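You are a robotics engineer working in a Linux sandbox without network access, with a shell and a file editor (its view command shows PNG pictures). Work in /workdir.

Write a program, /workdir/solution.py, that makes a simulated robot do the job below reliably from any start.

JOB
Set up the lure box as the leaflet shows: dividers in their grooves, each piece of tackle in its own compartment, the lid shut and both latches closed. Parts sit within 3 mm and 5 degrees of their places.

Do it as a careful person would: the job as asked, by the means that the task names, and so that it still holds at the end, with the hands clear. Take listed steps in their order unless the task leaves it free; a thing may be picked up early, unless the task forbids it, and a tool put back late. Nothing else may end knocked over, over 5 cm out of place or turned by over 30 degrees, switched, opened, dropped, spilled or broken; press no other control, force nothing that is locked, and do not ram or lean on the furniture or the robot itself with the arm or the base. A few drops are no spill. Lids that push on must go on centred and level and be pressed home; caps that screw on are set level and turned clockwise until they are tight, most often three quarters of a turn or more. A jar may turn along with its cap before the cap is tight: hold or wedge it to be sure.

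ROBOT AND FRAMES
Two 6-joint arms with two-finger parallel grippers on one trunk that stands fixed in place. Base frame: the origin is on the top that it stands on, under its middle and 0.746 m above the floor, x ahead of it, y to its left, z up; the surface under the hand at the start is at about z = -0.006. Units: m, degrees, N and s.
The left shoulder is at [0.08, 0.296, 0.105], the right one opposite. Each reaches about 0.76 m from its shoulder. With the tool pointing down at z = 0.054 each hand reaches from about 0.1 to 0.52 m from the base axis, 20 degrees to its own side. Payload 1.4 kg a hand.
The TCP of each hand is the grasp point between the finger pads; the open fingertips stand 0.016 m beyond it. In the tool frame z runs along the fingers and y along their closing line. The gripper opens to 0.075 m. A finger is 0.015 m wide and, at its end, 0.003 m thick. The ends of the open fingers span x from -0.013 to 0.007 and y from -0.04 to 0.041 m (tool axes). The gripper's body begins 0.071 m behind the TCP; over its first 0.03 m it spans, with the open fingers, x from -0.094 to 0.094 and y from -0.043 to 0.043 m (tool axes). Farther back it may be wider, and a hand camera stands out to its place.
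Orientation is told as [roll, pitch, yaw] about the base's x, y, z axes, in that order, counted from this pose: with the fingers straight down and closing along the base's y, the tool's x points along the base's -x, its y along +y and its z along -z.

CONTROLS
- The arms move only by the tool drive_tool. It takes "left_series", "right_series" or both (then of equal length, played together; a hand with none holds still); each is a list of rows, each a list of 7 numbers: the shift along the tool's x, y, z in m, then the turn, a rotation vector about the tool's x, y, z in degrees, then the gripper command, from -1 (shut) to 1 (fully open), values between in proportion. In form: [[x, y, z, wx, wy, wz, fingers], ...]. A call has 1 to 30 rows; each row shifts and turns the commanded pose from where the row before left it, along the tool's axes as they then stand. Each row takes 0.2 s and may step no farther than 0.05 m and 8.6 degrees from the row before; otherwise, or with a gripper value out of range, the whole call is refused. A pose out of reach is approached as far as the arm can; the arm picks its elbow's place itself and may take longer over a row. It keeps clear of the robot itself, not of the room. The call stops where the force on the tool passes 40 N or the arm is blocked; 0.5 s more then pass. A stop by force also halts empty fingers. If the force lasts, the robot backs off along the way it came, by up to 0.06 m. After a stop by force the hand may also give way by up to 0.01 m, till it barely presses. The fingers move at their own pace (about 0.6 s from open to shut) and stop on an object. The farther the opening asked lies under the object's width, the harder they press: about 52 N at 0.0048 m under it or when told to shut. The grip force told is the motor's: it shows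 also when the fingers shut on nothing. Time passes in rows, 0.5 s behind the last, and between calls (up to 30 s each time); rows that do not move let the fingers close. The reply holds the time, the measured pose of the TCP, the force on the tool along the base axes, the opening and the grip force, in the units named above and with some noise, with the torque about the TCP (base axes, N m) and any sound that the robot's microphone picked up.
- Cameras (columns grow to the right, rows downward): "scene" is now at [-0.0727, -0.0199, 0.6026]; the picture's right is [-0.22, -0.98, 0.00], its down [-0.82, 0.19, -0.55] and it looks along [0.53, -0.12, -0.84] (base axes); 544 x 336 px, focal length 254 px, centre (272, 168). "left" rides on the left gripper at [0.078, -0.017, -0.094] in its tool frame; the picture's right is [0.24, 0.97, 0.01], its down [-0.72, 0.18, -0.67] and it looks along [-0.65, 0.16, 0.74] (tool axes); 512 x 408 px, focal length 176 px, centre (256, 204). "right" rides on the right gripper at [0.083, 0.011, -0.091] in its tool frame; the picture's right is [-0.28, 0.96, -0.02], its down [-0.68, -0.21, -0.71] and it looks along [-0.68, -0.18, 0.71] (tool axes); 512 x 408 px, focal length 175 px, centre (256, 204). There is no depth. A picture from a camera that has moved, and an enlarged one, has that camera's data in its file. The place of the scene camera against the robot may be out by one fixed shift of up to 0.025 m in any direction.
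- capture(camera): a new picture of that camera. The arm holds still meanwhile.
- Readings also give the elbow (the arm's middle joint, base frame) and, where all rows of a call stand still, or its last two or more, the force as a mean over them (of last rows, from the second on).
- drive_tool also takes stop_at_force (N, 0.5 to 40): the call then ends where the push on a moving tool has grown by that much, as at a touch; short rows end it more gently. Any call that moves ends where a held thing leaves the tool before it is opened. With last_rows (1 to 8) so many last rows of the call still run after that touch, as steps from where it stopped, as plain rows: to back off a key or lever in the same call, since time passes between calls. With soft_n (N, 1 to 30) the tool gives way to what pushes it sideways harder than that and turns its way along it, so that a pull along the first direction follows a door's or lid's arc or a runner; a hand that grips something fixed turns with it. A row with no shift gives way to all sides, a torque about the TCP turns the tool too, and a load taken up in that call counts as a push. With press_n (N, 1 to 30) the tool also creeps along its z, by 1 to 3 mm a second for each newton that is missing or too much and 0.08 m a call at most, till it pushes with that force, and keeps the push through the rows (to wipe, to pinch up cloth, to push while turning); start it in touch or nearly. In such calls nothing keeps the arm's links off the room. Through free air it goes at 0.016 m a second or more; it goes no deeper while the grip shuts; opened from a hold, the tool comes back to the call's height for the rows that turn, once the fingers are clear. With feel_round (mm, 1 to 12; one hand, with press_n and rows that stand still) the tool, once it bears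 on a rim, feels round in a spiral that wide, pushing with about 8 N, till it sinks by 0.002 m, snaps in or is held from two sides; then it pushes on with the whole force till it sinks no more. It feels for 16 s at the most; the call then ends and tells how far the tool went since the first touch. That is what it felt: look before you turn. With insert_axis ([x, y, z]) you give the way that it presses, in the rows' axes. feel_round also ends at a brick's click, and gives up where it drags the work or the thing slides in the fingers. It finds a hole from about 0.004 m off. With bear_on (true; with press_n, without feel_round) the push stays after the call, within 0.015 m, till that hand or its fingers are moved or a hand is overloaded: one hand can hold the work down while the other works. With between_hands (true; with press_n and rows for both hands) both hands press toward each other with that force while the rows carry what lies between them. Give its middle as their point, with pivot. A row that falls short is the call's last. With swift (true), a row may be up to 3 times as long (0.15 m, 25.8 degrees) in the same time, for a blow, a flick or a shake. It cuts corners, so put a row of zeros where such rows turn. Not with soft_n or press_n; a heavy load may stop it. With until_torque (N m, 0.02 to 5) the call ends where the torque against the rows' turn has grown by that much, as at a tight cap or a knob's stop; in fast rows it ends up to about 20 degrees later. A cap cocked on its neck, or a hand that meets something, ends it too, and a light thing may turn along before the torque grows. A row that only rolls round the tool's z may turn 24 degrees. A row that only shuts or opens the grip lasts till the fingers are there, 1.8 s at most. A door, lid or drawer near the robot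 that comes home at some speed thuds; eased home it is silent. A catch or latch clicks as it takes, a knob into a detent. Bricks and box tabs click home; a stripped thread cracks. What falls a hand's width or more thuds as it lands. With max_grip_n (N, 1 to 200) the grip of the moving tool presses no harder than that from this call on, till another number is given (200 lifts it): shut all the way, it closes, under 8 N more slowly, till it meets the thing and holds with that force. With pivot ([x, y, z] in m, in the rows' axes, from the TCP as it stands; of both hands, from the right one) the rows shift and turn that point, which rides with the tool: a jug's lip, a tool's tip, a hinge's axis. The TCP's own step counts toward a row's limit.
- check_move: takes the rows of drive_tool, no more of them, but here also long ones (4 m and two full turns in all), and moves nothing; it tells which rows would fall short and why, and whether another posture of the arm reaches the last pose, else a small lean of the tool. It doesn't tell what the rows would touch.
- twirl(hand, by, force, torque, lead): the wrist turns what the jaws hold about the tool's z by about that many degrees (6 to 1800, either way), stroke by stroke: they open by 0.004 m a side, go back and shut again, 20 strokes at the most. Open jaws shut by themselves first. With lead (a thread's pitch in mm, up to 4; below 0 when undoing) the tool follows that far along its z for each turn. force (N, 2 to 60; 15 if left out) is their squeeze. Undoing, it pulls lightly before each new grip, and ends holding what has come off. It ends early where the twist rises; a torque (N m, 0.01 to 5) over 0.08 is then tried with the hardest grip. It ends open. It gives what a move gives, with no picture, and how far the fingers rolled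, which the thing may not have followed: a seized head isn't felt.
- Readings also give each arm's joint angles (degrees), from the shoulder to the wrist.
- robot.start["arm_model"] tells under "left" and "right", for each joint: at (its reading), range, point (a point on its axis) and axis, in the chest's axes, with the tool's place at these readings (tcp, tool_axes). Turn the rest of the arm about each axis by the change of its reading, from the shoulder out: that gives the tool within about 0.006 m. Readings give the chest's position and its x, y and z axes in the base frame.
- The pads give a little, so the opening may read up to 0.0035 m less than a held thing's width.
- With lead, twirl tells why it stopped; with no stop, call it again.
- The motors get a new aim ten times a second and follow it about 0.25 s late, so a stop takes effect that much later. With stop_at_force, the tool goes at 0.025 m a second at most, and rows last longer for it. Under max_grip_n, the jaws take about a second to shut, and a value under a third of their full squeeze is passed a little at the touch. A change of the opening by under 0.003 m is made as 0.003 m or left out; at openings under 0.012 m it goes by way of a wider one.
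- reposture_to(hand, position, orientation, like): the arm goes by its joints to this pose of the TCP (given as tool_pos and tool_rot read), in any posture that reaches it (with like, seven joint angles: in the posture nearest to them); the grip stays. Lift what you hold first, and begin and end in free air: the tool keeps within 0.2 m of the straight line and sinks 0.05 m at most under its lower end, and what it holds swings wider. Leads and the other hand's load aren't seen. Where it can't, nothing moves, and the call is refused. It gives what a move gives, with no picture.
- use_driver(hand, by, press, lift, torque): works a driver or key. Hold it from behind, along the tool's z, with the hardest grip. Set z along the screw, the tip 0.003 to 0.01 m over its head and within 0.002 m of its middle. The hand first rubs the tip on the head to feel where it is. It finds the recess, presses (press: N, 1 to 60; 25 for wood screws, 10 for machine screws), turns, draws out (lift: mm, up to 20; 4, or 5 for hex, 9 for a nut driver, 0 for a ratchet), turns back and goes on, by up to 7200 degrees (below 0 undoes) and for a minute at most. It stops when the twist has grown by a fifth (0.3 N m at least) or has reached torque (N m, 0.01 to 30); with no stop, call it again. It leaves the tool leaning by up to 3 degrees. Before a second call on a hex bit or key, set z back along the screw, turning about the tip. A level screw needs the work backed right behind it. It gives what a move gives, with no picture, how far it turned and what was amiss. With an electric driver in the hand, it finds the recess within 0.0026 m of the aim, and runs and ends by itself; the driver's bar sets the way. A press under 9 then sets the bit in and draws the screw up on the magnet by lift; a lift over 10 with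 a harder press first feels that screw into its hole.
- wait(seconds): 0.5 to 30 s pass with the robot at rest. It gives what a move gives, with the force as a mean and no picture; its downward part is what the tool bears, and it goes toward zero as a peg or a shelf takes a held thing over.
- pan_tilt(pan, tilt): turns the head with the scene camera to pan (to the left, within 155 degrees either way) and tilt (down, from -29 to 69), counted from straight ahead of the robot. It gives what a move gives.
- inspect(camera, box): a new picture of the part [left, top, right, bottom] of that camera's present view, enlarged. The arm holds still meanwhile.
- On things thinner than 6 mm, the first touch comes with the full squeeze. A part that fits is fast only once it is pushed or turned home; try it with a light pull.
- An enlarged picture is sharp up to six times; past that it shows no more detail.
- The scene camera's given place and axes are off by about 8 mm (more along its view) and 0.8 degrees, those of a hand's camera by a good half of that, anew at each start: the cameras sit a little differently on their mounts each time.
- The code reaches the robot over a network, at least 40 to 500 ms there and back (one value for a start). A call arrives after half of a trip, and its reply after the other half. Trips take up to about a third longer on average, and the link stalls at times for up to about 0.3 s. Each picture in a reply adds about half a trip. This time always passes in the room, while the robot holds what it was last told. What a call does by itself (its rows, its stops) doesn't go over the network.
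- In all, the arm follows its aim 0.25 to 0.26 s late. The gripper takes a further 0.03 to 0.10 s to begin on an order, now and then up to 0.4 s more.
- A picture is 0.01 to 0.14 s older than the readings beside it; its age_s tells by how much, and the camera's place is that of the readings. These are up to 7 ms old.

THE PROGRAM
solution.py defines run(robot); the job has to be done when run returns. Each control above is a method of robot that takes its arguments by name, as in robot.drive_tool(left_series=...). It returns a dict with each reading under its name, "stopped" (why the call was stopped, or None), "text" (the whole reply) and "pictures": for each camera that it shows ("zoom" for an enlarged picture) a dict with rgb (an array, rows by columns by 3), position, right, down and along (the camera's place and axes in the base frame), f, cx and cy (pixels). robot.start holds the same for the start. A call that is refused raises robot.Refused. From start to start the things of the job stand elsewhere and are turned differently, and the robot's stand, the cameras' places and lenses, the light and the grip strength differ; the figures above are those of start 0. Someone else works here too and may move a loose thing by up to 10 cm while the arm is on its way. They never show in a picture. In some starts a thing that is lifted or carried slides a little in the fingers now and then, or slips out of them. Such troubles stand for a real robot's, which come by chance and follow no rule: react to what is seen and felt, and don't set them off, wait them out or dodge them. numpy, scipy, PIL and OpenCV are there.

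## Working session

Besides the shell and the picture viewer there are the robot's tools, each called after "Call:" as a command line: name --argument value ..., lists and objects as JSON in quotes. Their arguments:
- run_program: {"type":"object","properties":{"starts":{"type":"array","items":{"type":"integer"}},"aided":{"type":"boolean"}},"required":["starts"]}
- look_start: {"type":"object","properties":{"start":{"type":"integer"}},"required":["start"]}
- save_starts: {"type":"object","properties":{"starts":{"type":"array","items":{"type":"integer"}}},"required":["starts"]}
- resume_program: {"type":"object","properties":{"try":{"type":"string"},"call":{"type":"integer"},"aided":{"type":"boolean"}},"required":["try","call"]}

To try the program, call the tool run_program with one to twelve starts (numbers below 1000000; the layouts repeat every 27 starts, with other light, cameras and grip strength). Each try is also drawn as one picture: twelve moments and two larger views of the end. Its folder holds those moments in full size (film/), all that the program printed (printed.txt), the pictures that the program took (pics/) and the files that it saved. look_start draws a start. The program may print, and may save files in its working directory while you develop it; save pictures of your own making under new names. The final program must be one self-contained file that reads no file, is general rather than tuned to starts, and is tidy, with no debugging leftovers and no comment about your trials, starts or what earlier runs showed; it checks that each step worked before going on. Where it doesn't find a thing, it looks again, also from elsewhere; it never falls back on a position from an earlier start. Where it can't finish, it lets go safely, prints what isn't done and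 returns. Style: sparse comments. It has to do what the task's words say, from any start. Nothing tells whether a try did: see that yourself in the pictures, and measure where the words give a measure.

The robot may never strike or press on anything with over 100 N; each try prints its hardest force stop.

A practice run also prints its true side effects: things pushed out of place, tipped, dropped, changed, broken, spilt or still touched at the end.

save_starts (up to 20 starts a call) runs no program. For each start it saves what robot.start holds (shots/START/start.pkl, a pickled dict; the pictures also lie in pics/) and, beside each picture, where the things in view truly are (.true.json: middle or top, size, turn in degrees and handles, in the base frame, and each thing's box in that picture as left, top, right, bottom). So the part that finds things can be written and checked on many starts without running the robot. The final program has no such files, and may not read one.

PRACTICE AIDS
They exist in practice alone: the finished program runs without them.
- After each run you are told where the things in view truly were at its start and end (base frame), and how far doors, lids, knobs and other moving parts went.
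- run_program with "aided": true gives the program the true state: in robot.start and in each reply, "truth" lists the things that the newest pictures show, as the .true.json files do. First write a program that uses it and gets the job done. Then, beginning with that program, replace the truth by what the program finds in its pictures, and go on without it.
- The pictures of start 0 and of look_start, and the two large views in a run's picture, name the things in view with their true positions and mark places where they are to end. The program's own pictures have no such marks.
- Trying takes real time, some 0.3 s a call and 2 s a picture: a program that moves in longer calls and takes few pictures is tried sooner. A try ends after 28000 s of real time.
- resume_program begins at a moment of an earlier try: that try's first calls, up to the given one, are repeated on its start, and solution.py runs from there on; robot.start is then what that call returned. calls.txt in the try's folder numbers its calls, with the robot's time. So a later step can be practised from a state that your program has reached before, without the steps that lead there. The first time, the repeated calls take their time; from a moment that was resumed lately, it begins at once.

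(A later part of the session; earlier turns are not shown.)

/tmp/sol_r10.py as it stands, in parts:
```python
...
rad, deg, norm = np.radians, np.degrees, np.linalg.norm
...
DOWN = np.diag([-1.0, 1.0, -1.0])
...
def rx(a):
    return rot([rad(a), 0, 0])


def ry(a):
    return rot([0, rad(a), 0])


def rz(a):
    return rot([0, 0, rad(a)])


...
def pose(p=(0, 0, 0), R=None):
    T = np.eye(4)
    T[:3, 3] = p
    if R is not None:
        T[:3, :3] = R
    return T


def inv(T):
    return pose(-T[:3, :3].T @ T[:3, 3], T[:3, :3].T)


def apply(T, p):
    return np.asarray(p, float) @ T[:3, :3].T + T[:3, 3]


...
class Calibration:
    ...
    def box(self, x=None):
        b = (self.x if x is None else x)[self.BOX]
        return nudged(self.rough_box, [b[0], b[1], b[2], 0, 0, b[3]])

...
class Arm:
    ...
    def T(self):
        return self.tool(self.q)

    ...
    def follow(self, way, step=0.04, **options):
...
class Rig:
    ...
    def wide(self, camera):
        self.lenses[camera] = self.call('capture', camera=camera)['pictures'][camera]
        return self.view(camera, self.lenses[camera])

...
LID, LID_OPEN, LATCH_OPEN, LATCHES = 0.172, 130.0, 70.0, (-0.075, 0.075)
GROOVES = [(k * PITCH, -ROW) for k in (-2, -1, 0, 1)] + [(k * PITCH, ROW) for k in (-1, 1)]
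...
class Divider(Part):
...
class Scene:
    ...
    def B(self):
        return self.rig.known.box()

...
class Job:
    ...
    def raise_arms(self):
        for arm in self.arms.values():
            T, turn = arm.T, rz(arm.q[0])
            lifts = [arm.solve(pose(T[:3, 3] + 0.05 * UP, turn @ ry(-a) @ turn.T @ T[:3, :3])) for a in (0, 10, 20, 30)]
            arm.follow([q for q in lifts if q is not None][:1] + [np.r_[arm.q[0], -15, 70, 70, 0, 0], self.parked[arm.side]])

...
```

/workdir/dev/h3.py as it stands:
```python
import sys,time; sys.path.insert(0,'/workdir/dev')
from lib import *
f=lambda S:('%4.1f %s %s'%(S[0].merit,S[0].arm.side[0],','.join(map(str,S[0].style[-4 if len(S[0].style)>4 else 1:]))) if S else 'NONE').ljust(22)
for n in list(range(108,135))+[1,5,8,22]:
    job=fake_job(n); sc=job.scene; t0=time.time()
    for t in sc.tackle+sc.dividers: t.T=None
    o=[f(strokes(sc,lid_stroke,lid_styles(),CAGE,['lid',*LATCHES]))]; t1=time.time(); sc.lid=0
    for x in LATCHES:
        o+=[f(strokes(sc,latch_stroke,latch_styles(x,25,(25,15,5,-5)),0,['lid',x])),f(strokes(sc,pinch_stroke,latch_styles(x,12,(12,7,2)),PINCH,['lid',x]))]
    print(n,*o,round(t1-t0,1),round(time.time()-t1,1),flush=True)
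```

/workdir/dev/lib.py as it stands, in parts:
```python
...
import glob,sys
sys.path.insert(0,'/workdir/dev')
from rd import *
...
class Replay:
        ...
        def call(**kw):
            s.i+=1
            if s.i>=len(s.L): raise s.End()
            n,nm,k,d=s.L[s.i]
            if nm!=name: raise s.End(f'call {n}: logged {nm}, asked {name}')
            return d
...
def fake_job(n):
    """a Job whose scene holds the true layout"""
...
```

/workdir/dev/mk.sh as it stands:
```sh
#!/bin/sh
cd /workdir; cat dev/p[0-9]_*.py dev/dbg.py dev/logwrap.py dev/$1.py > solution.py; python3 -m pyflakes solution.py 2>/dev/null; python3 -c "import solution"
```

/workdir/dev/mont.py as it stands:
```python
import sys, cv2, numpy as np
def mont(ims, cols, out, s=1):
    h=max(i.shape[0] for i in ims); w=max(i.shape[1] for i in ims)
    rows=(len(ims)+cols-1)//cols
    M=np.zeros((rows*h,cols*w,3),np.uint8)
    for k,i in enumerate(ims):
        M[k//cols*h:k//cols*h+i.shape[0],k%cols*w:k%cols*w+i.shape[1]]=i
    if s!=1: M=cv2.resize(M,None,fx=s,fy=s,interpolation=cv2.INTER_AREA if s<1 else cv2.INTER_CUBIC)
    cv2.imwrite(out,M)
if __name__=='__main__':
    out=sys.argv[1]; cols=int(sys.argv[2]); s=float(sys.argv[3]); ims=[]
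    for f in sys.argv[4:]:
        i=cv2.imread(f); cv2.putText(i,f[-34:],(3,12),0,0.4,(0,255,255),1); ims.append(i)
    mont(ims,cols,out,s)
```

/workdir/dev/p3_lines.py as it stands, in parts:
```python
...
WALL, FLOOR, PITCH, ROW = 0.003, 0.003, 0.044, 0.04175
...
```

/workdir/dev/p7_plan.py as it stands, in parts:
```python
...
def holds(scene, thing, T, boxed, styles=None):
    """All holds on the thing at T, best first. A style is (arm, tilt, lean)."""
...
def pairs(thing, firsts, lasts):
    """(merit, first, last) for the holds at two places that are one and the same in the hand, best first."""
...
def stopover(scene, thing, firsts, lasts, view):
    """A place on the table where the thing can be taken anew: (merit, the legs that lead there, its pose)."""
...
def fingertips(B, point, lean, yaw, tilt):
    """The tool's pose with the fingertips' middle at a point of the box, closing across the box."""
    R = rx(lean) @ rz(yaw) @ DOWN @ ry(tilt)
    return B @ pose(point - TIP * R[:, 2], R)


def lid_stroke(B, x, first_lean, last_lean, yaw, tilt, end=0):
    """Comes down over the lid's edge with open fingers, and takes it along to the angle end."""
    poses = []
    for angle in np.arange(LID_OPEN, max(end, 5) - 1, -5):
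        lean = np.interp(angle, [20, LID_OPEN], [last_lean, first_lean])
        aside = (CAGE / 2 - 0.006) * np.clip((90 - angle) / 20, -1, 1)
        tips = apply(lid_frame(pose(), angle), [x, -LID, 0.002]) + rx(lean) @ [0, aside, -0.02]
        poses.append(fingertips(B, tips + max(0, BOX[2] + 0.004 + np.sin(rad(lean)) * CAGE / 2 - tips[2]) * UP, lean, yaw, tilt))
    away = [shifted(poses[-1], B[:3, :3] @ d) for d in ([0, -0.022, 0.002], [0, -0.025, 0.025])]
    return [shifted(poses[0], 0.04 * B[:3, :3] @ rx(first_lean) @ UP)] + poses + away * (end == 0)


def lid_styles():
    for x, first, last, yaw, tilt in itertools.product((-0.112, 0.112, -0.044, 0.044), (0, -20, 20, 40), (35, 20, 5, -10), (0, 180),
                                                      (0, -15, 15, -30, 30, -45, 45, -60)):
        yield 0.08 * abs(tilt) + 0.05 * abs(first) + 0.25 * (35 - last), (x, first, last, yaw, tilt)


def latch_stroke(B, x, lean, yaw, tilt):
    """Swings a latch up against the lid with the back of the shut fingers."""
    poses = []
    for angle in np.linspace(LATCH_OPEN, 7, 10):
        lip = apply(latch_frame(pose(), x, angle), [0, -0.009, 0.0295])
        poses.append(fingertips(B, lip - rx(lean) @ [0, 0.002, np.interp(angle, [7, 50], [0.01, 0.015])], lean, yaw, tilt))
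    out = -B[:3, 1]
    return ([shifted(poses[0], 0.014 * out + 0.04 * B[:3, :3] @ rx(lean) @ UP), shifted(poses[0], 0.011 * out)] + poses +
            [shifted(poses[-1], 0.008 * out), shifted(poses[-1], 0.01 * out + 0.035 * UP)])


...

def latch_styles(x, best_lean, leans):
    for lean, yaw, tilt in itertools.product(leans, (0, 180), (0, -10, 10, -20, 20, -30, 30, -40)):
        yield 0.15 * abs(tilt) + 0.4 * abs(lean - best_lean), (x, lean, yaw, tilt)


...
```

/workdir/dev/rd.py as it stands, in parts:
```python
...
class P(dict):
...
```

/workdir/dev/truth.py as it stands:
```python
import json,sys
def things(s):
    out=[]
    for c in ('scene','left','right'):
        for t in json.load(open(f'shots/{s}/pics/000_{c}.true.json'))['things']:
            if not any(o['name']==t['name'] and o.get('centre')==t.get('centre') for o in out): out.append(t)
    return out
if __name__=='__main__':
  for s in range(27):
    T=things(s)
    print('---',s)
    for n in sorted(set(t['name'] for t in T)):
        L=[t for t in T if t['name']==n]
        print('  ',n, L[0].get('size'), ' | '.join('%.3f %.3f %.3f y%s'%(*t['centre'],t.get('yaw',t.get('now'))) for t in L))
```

```bash
cd /workdir && python3 - <<'E'
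p='/workdir/dev/p7_plan.py'; s=open(p).read()
s=s.replace("""at a point of the box, closing across the box.\"\"\"
    R = rx(lean) @ rz(yaw) @ DOWN @ ry(tilt)""","""at a point of the box.\"\"\"
    R = rx(lean) @ ry(tilt) @ rz(yaw) @ DOWN""")
s=s.replace("(0, -15, 15, -30, 30, -45, 45, -60)):","range(-60, 61, 15)):")
s=s.replace("""    poses = []
    for angle in np.linspace(LATCH_OPEN""","""    poses, thickness = [], 0.002 + 0.004 * abs(np.sin(rad(yaw)))
    for angle in np.linspace(LATCH_OPEN""").replace("[0, 0.002, np.interp(angle","[0, thickness, np.interp(angle")
s=s.replace('''def latch_styles(x, best_lean, leans):
    for lean, yaw, tilt in itertools.product(leans, (0, 180), (0, -10, 10, -20, 20, -30, 30, -40)):
        yield 0.15 * abs(tilt) + 0.4 * abs(lean - best_lean), (x, lean, yaw, tilt)''','''def latch_styles(x, leans, yaws):
    for lean, yaw, tilt in itertools.product(leans, yaws, range(-40, 41, 10)):
        yield 0.15 * abs(tilt) + 0.4 * abs(lean - leans[0]) + 2 * abs(np.sin(rad(yaw))), (x, lean, yaw, tilt)''')
open(p,'w').write(s)
E
sed -i 's/latch_styles(x,25,(25,15,5,-5))/latch_styles(x,(25,15,5,-5),range(0,-181,-30))/; s/latch_styles(x,12,(12,7,2))/latch_styles(x,(12,7,2),(0,180))/; s/for n in list.*/for n in (110,111,113,121,132,133):/' dev/h3.py; python3 dev/h3.py
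cat > dev/h4.py <<'E'
import sys,time; sys.path.insert(0,'/workdir/dev')
from lib import *
from multiprocessing import Pool
def one(n):
    job=fake_job(n); sc=job.scene; t0=time.time(); o=[]
    for g in GROOVES:
        place=pose([*g,FLOOR]); lasts=holds(sc,Divider(0),sc.B@place,True)
        legs=[(*leg,d) for d in sc.racked for leg in pairs(d,holds(sc,d,d.T,False),lasts)[:1]]
        if not legs:
            o.append('X(%s)'%('%.0f'%lasts[0].merit if lasts else '-')); d=(sc.racked or [None])[0]
        else: m,a,b,d=max(legs,key=lambda l:l[0]); o.append('%.0f/%.0f'%(a.merit,b.merit))
        if d: d.T=d.slot=None; d.seat=place
    o.append('|')
    for t in sc.tackle:
        if t.T is None: o.append('?'); continue
        firsts=holds(sc,t,t.T,False); lasts=holds(sc,t,sc.B@t.place,True); legs=pairs(t,firsts,lasts)
        w='%s@%s'%(t.name.split()[-1],np.r_[t.T[:2,3],apply(inv(sc.B),t.T[:3,3])[:2]].round(2).tolist())
        if not firsts: o.append('NOFIRST:'+w)
        elif not lasts: o.append('NOLAST:'+t.name)
        elif legs and legs[0][0]>=5: o.append('%.0f%s'%(legs[0][0],legs[0][1].arm.side[0].replace('r','')))
        else:
            m,there,S=stopover(sc,t,firsts,lasts,None); o.append('[%s f%.0f%s l%.0f s%.0f %s]'%('%.0f'%legs[0][0] if legs else '-',firsts[0].merit,firsts[0].arm.side[0],lasts[0].merit,m,w if firsts[0].merit<3 else ''))
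        t.T=None; t.seat=t.place
    return '%d %s %.0fs'%(n,' '.join(o),time.time()-t0)
with Pool(2) as P:
    for r in P.imap(one,[int(a) for a in sys.argv[1:]] or range(108,148)): print(r,flush=True)
E
OMP_NUM_THREADS=1 OPENBLAS_NUM_THREADS=1 python3 dev/h4.py
```

```text
110 16.5 r 20,35,0,0       12.4 r 15,0,0          21.3 r 12,180,0        16.3 r 25,0,0          21.3 r 12,0,0          0.8 0.7
111 16.6 r 20,20,0,0       -7.7 r -5,0,20         13.9 r 7,0,30          15.0 r 25,-30,0        21.3 r 12,0,0          0.9 1.2
113 13.9 r 0,20,0,-45       6.3 r 5,-150,-20      15.5 r 12,0,-30         5.1 l 15,0,10         13.9 l 12,0,0          1.4 1.0
121 16.7 r 20,20,180,0     13.0 r 25,-120,-10     21.3 r 12,180,0         9.2 r 5,0,10          21.3 r 12,180,0        0.7 1.1
132 16.9 r 20,35,0,0       10.8 r 5,-180,0        21.3 r 12,180,0        16.3 r 25,0,0          21.3 r 12,0,0          0.7 0.9
133 16.8 r 20,35,0,0        9.7 r 25,-120,20      16.2 r 12,180,30       11.3 r 5,-180,0        21.3 r 12,180,0        0.7 1.6
108 13/14 13/14 13/14 12/14 X(14) X(14) | 14 16 [- f13r l10 s10 ] [- f13r l14 s16 ] 13 9 13l [-0 f10l l14 s13 ] 5s
109 9/13 X(14) X(14) X(14) X(14) X(14) | NOFIRST:bobber@[0.35, -0.8, -0.0, 0.24] 16 NOFIRST:bobber@[0.44, -0.94, -0.07, 0.4] NOFIRST:tub@[0.28, -1.0, 0.1, 0.44] NOFIRST:spool@[0.49, -0.92, -0.12, 0.39] 17 17 14 2s
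110 13/14 13/14 13/14 12/14 11/14 10/13 | 14 15 12 16 8 [- f8r l14 s11 ] 13l 13 5s
111 13/5 12/6 12/11 12/14 11/14 11/14 | 14 16 12 16 14 17 [- f3l l14 s4 crankbait@[-0.01, -0.22, -0.19, -0.23]] 13 4s
112 12/14 12/14 12/14 12/12 10/13 10/13 | 14 8l 12 16 12 14 13 [3 f14r l14 s14 ] 5s
113 12/14 12/13 11/13 X(14) X(14) X(14) | [- f10r l11 s12 ] 16 12 10 [- f14r l11 s-inf ] [- f11l l14 s-inf ] 17 [2 f1r l14 s3 crankbait@[0.1, -0.1, -0.18, 0.2]] 8s
114 13/14 13/14 13/14 13/14 12/14 12/14 | 14 16 12 15 14 17 17 16 5s
115 13/14 13/14 13/14 12/14 11/14 10/13 | 14 16 [- f13r l10 s13 ] [- f13r l14 s16 ] 9 [3 f3r l14 s7 ] 17 [- f9l l14 s9 ] 5s
116 13/14 13/14 13/14 12/14 12/14 11/12 | 14 16 12 NOFIRST:tub@[0.15, 0.0, -0.05, 0.2] [- f13r l11 s14 ] NOFIRST:crankbait@[0.22, 0.03, 0.01, 0.16] [5 f14l l14 s14 ] [4 f5r l14 s8 ] 5s
117 12/14 12/14 11/14 10/13 10/13 X(14) | NOFIRST:bobber@[0.43, -0.01, 0.01, 0.15] 16 [- f13r l10 s13 ] 16 14 17 17 [- f1r l14 s5 crankbait@[0.03, 0.14, -0.36, -0.06]] 4s
118 13/14 9/14 X(14) X(14) X(14) X(14) | [- f13r l11 s14 ] 16 [- f5r l10 s7 ] 16 14 17 16 16 3s
119 13/14 13/14 13/14 13/14 12/14 12/14 | 14 10 12 16 13 NOFIRST:crankbait@[0.39, -0.03, -0.06, 0.17] [- f10r l14 s13 ] [- f14l l14 s16 ] 5s
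120 13/14 13/14 13/14 7/13 X(14) X(14) | 13 16 [- f6r l10 s8 ] 9 14 17 13 17 4s
121 13/14 13/14 13/14 13/14 12/14 12/14 | [- f11r l11 s13 ] 16 12 16 14 17 [- f11l l14 s12 ] 17 5s
122 13/14 12/14 9/13 X(14) X(14) X(14) | [- f13r l10 s13 ] 15 [- f13r l10 s13 ] NOFIRST:tub@[0.63, 0.08, 0.33, 0.09] 13 11l 6l 9 4s
123 13/14 13/14 13/14 12/13 12/14 10/13 | 14 16 [4 f13r l10 s13 ] 16 14 NOFIRST:crankbait@[0.36, 0.07, -0.09, 0.17] 17 [4 f12l l14 s12 ] 6s
124 13/14 13/14 13/14 13/14 12/14 X(14) | 8 16 12 16 12 17 16 17 6s
125 11/14 10/13 10/13 10/13 9/13 X(14) | 14 [- f13r l14 s16 ] [- f13r l10 s13 ] 16 NOFIRST:spool@[0.72, -0.37, 0.37, -0.01] 17 8 14 4s
126 13/14 13/14 12/14 12/14 11/14 9/13 | 14 16 12 16 14 14 [4 f10l l14 s11 ] 10 5s
127 13/14 13/14 13/14 13/14 12/14 X(14) | 14 15 12 16 12 17 16 12 6s
128 13/14 13/14 13/14 13/14 12/14 11/14 | 14 15 12 [- f13r l14 s16 ] NOFIRST:spool@[0.72, -0.37, 0.37, -0.02] 12 17 [- f14r l14 s16 ] 6s
129 13/14 13/14 13/14 13/14 12/14 12/14 | 13 16 12 16 10 [- f3r l14 s7 ] 17 17 5s
130 13/14 13/14 13/14 13/14 12/14 2/12 | [- f9r l11 s12 ] 16 12 NOFIRST:tub@[0.4, -0.46, -0.13, 0.18] 14 17 [3 f14r l14 s16 ] NOLAST:white crankbait 4s
131 13/14 13/14 13/14 13/14 10/13 X(14) | [- f13r l11 s14 ] 16 [- f13r l10 s13 ] 15 14 17 17 17 4s
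132 13/14 13/14 13/14 13/14 12/14 12/14 | 13 16 12 16 14 [- f8l l14 s6 ] 17 17 7s
133 13/14 13/14 13/14 13/14 12/14 12/14 | 13 10l 12 13l 14 [1 f9l l14 s9 ] 14l 17 5s
134 13/14 13/14 13/14 12/14 11/14 11/14 | [- f11r l11 s13 ] 16 [- f13r l10 s13 ] 16 [- f13r l11 s14 ] 17 17 17 4s
135 13/14 13/14 12/14 11/12 X(14) X(14) | 14 16 [- f13r l10 s13 ] [- f13r l14 s16 ] 13 9 13l [-0 f13l l14 s14 ] 5s
136 9/13 X(14) X(14) X(14) X(14) X(14) | NOFIRST:bobber@[0.44, -0.94, -0.07, 0.4] 16 NOFIRST:bobber@[0.35, -0.8, -0.0, 0.24] NOFIRST:tub@[0.28, -1.0, 0.1, 0.44] NOFIRST:spool@[0.49, -0.92, -0.12, 0.39] 17 17 14 2s
137 13/14 13/14 13/14 12/14 11/14 10/13 | 14 15 12 16 8 [- f8r l14 s11 ] 13l 13 5s
138 13/5 10/6 12/11 12/14 11/14 10/13 | 14 16 12 16 14 17 [- f3l l14 s4 ] 12 5s
139 12/14 12/14 12/14 12/12 10/13 10/13 | 14 8l 12 16 12 14 13 [3 f14r l14 s14 ] 5s
140 12/14 11/14 10/13 X(14) X(14) X(14) | [- f7r l11 s10 ] 16 12 11 [- f14r l11 s-inf ] [- f11l l14 s-inf ] 17 [2 f0r l14 s3 crankbait@[0.1, -0.1, -0.18, 0.2]] 7s
141 13/14 13/14 13/14 13/14 12/14 12/14 | 14 16 12 15 14 17 17 16 4s
142 13/14 13/14 13/14 12/14 10/13 10/13 | 14 16 [- f13r l10 s13 ] [- f13r l14 s16 ] 10 [3 f3r l14 s7 ] 17 [- f9l l14 s9 ] 5s
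143 13/14 13/14 13/14 12/14 12/14 11/12 | 14 16 12 NOFIRST:tub@[0.15, 0.0, -0.05, 0.2] [- f13r l11 s14 ] NOFIRST:crankbait@[0.22, 0.03, 0.01, 0.16] [5 f14l l14 s14 ] [4 f5r l14 s8 ] 5s
144 12/14 12/14 11/14 10/13 10/13 X(14) | NOFIRST:bobber@[0.43, -0.01, 0.01, 0.15] 16 [- f13r l10 s13 ] 16 14 17 17 [- f2r l14 s6 crankbait@[0.03, 0.14, -0.36, -0.06]] 4s
145 13/14 9/14 X(14) X(14) X(14) X(14) | [- f13r l11 s14 ] 16 [- f5r l10 s7 ] 16 14 17 16 16 3s
146 12/14 12/14 12/14 10/13 12/14 7/5 | [- f13r l11 s14 ] 16 12 16 NOLAST:leader spool NOFIRST:crankbait@[0.28, -0.02, -0.06, 0.17] [- f11r l14 s14 ] 8l 4s
147 13/14 13/14 12/14 6/13 X(14) X(14) | 13 16 [- f6r l10 s8 ] 7 14 17 13 16 4s
```

```bash
cd /workdir && cat > dev/r11.py <<'E'


def run(robot):
    np.set_printoptions(suppress=True,precision=4)
    job=Job(robot); R=job.arms['right']; rig=job.rig
    job.raise_arms(); rig.call('pan_tilt',pan=120,tilt=0)
    R.follow([np.array([60,-15,90,80,0,0.])]); R.follow([np.array([80,-10,110,78,0,0.])])
    start=R.command.copy()
    d=start[:3,:3].T@np.array([-0.045,0,0]); r=rig.call('drive_tool',right_series=[[*d,0,0,0,1]]*4)
    print(start[:3,3],r['right_tool_pos'],[l for l in r['text'].split('\n') if 'row' in l or 'command' in l])
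    r=rig.call('drive_tool',right_series=[[0,0,0,0,0,0,1]]*2); print(r['right_tool_pos'],[l for l in r['text'].split('\n') if 'row' in l or 'command' in l])
    r=rig.call('drive_tool',right_series=[[*(-d/9),0,0,0,1]]*2); print(r['right_tool_pos'],[l for l in r['text'].split('\n') if 'row' in l or 'command' in l])
    r=rig.call('drive_tool',right_series=[[*(-d),0,0,0,1]]*2); print(r['right_tool_pos'],[l for l in r['text'].split('\n') if 'row' in l or 'command' in l])
E
dev/mk.sh r11
```

```text
(no output)
```

Call:
run_program --starts '[109]' --aided true

```text
start 109: the program ran to its end; ended at 26 s after 9 calls; force stops 0; side effects: none; picture: runs/026_start109/film.png
truly, at the start (base frame, m): lure box middle [0.31, -0.555, 0.014], turned -171.0 degrees; divider middle [0.153, -0.711, 0.017], turned -74.0 degrees; divider middle [0.163, -0.744, 0.017], turned -74.0 degrees; divider middle [0.173, -0.776, 0.017], turned -74.0 degrees; divider middle [0.182, -0.809, 0.017], turned -74.0 degrees; divider middle [0.192, -0.842, 0.017], turned -74.0 degrees; divider middle [0.201, -0.874, 0.017], turned -74.0 degrees; split shot tub middle [0.316, -0.265, 0.006], turned -166.0 degrees; round bobber middle [0.352, -0.796, 0.009], turned -85.0 degrees; swivel tub middle [0.279, -1.003, 0.006], turned -94.0 degrees; leader spool middle [0.494, -0.92, 0.001], turned 117.0 degrees; small crankbait middle [0.484, -0.382, 0.001], turned 179.0 degrees; small crankbait middle [0.519, -0.442, 0.001], turned -169.0 degrees; small crankbait middle [0.576, -0.309, 0.001], turned -82.0 degrees; left lure box latch middle [0.369, -0.443, 0.02], turned to 70.0 degrees (shut 0.0, open 70.0); lure lower shell middle [0.226, 0.24, 0.016], turned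 -84.0 degrees
truly, at the end (base frame, m): split shot tub middle [0.316, -0.265, 0.006], turned -166.0 degrees; lure upper shell middle [0.171, -0.04, 0.002], turned -114.0 degrees; diving lip middle [0.305, -0.119, 0.017], turned -84.0 degrees; slotted block middle [0.305, -0.114, 0.001], turned -84.0 degrees; lead weight middle [0.29, -0.029, 0.003], turned -44.0 degrees; brass rattle middle [0.265, 0.048, 0.003], turned -84.0 degrees; lure lower shell middle [0.226, 0.24, 0.016], turned -84.0 degrees; leaflet middle [0.637, 0.285, 0.135], turned -84.0 degrees; treble hook middle [0.211, 0.422, 0.001], turned -90.0 degrees
truly, parts that move: left lure box latch turns from 0 (shut) to 70 (open) degrees: 70 at the start, 70 to 70 on the way, 70 at the end
[ 0.0933 -0.1123  0.1347] [0.0346, -0.1095, 0.139] ["right hand out of reach, approached as far as the arm can: row 2 (row 2: the arm would meet the robot's body; short by 0.03 m and 0.0 degrees)"]
[0.0334, -0.1092, 0.1385] []
[0.0397, -0.1092, 0.1375] []
[0.1255, -0.1187, 0.134] []
```

```bash
cd /workdir && cat > dev/r11.py <<'E'


def run(robot):
    np.set_printoptions(suppress=True,precision=4)
    job=Job(robot); R=job.arms['right']; rig=job.rig
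    job.raise_arms(); rig.call('pan_tilt',pan=120,tilt=0)
    R.follow([np.array([60,-15,90,80,0,0.])]); R.follow([np.array([80,-10,110,78,0,0.])]); print(R.read)
    start=R.command.copy()
    d=start[:3,:3].T@np.array([-0.045,0,0])
    r=rig.call('check_move',right_series=[[*d,0,0,0,1]]*4); print({k:v for k,v in r.items()})
    r=rig.call('drive_tool',right_series=[[*d,0,0,0,1]]*4); t=r['time_s']
    r=rig.call('reposture_to',hand='right',position=start[:3,3].tolist(),orientation=Rotation.from_matrix(start[:3,:3]@DOWN).as_euler('xyz',degrees=True).tolist(),like=r['right_joint angles'])
    print(r['text'][:200],r['time_s']-t,R.read)
    R.follow([np.array([60,-15,90,80,0,0.])]); R.follow([np.array([80,-10,110,78,0,0.])]); print(R.read)
    R.follow([job.parked['right']]); rig.wide('right'); rig.wide('scene')
E
dev/mk.sh r11
```

```text
(no output)
```

Call:
run_program --starts '[114]' --aided true

```text
start 114: the program ran to its end; ended at 36 s after 14 calls; force stops 0; side effects: none; picture: runs/027_start114/film.png
truly, at the start (base frame, m): lure box middle [0.347, -0.108, 0.018], turned -54.0 degrees; divider middle [0.31, -0.347, 0.021], turned -42.0 degrees; divider middle [0.342, -0.362, 0.021], turned -43.0 degrees; divider middle [0.369, -0.384, 0.021], turned -42.0 degrees; divider middle [0.386, -0.415, 0.021], turned -42.0 degrees; divider middle [0.412, -0.438, 0.021], turned -42.0 degrees; divider middle [0.437, -0.461, 0.021], turned -42.0 degrees; split shot tub middle [0.268, -0.313, 0.009], turned -9.0 degrees; round bobber middle [0.491, -0.284, 0.012], turned -109.0 degrees; swivel tub middle [0.584, -0.21, 0.009], turned -110.0 degrees; leader spool middle [0.203, -0.239, 0.004], turned -19.0 degrees; small crankbait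 middle [0.181, -0.008, 0.004], turned -124.0 degrees; small crankbait middle [0.11, 0.08, 0.004], turned -49.0 degrees; small crankbait middle [0.161, 0.169, 0.004], turned 133.0 degrees; right lure box latch middle [0.307, -0.228, 0.023], turned to 70.0 degrees (shut 0.0, open 70.0); divider block middle [0.373, -0.403, 0.004], turned -42.0 degrees
truly, at the end (base frame, m): lure box middle [0.347, -0.108, 0.018], turned -54.0 degrees; lure box lid middle [0.466, -0.022, 0.106], turned to 130.0 degrees (shut 0.0, open 130.0)
truly, parts that move: right lure box latch turns from 0 (shut) to 70 (open) degrees: 70 at the start, 70 to 70 on the way, 70 at the end; lure box lid turns from 0 (shut) to 130 (open) degrees: 130 at the start, 130 to 130 on the way, 130 at the end; left lure box latch turns from 0 (shut) to 70 (open) degrees: 70 at the start, 70 to 70 on the way, 70 at the end
': [0.342, -0.362, 0.021], 'size': [0.003, 0.079, 0.039], 'yaw': -43.0, 'tilt': 0, 'foot_top_z': [0.001, 0.04]}, {'name': 'divider', 'centre': [0.369, -0.384, 0.021], 'size': [0.003, 0.079, 0.039], 'yaw': -42.0, 'tilt': 4, 'foot_top_z': [0.001, 0.04]}, {'name': 'divider', 'centre': [0.386, -0.415, 0.021], 'size': [0.003, 0.079, 0.039], 'yaw': -42.0, 'tilt': 3, 'foot_top_z': [0.001, 0.04]}, {'name': 'divider', 'centre': [0.412, -0.438, 0.021], 'size': [0.003, 0.079, 0.039], 'yaw': -42.0, 'tilt': 3, 'foot_top_z': [0.001, 0.04]}, {'name': 'divider', 'centre': [0.437, -0.461, 0.021], 'size': [0.003, 0.079, 0.039], 'yaw': -42.0, 'tilt': 3, 'foot_top_z': [0.001, 0.04]}, {'name': 'split shot tub', 'centre': [0.268, -0.313, 0.009], 'size': [0.032, 0.032, 0.028], 'yaw': -9.0, 'tilt': 0, 'foot_top_z': [-0.005, 0.023]}, {'name': 'round bobber', 'centre': [0.491, -0.284, 0.012], 'size': [0.031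, 0.031, 0.034], 'yaw': -109.0, 'tilt': 0, 'foot_top_z': [-0.005, 0.029]}, {'name': 'swivel tub', 'centre': [0.584, -0.21, 0.009], 'size': [0.032, 0.032, 0.028], 'yaw': -110.0, 'tilt': 0, 'foot_top_z': [-0.005, 0.023]}, {'name': 'leader spool', 'centre': [0.203, -0.239, 0.004], 'size': [0.056, 0.056, 0.018], 'yaw': -19.0, 'tilt': 0, 'foot_top_z': [-0.005, 0.013]}, {'name': 'small crankbait', 'centre': [0.181, -0.008, 0.004], 'size': [0.069, 0.024, 0.018], 'yaw': -124.0, 'tilt': 0, 'foot_top_z': [-0.005, 0.013]}, {'name': 'small crankbait', 'centre': [0.11, 0.08, 0.004], 'size': [0.069, 0.024, 0.018], 'yaw': -49.0, 'tilt': 0, 'foot_top_z': [-0.005, 0.013]}, {'name': 'small crankbait', 'centre': [0.161, 0.169, 0.004], 'size': [0.069, 0.024, 0.018], 'yaw': 133.0, 'tilt': 0, 'foot_top_z': [-0.005, 0.013]}, {'name': 'left lure box latch', 'centre': [0.22, -0.106, 0.023], 'handles': [[0.21, -0.113, 0.023]], 'moves': 'turns', 'axis': [0.58, -0.81, 0.0], 'pivot': [0.233, -0.096, 0.017], 'now': 70.0, 'shut_open': [0.0, 70.0]}, {'name': 'right lure box latch', 'centre': [0.307, -0.228, 0.023], 'handles': [[0.297, -0.235, 0.023]], 'moves': 'turns', 'axis': [0.58, -0.81, 0.0], 'pivot': [0.321, -0.218, 0.017], 'now': 70.0, 'shut_open': [0.0, 70.0]}], 'pictures': {}}
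time_s: 23.3
left_tool_pos: [0.343, 0.2411, 0.3828]
left_tool_rot: [-0.1, -56.7, -11.2]
left_wrist_force: [-0.2, 0.3, -2.0]
left_torque: [-0.08, 0.15, -0.01]
left_gripper_width: 0.075
left_grip_force: 1.1999999999999993 [ 81.1318  -9.9798 110.5934  77.7973   0.9731   3.2162]
[ 80.3946  -9.7047 109.9902  78.1045   1.004   -0.0029]
```

```bash
cd /workdir && head -c 900 runs/027_start114/printed.txt
```

```text
[ 79.7905 -10.6185 110.5791  78.1198   0.2038  -0.3049]
{'stopped': None, 'text': "right hand would fall short: row 2, 3, 4 (row 2: the arm would meet the robot's body; short by 0.024 m and 0.0 degrees; no clear posture reaches the last pose from here; it does with the tool turned by [-3.0, -15.0, 0.0] degrees about the base axes)", 'right hand would fall short': "row 2, 3, 4 (row 2: the arm would meet the robot's body; short by 0.024 m and 0.0 degrees; no clear posture reaches the last pose from here; it does with the tool turned by [-3.0, -15.0, 0.0] degrees about the base axes)", 'truth': [{'name': 'lure box', 'centre': [0.347, -0.108, 0.018], 'size': [0.27, 0.177, 0.045], 'yaw': -54.0, 'tilt': 0, 'foot_top_z': [-0.005, 0.04]}, {'name': 'divider', 'centre': [0.31, -0.347, 0.021], 'size': [0.003, 0.079, 0.039], 'yaw': -42.0, 'tilt': 3, 'foot_top_z': [0.001, 0.04]}, {'name': 'divider', 
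```

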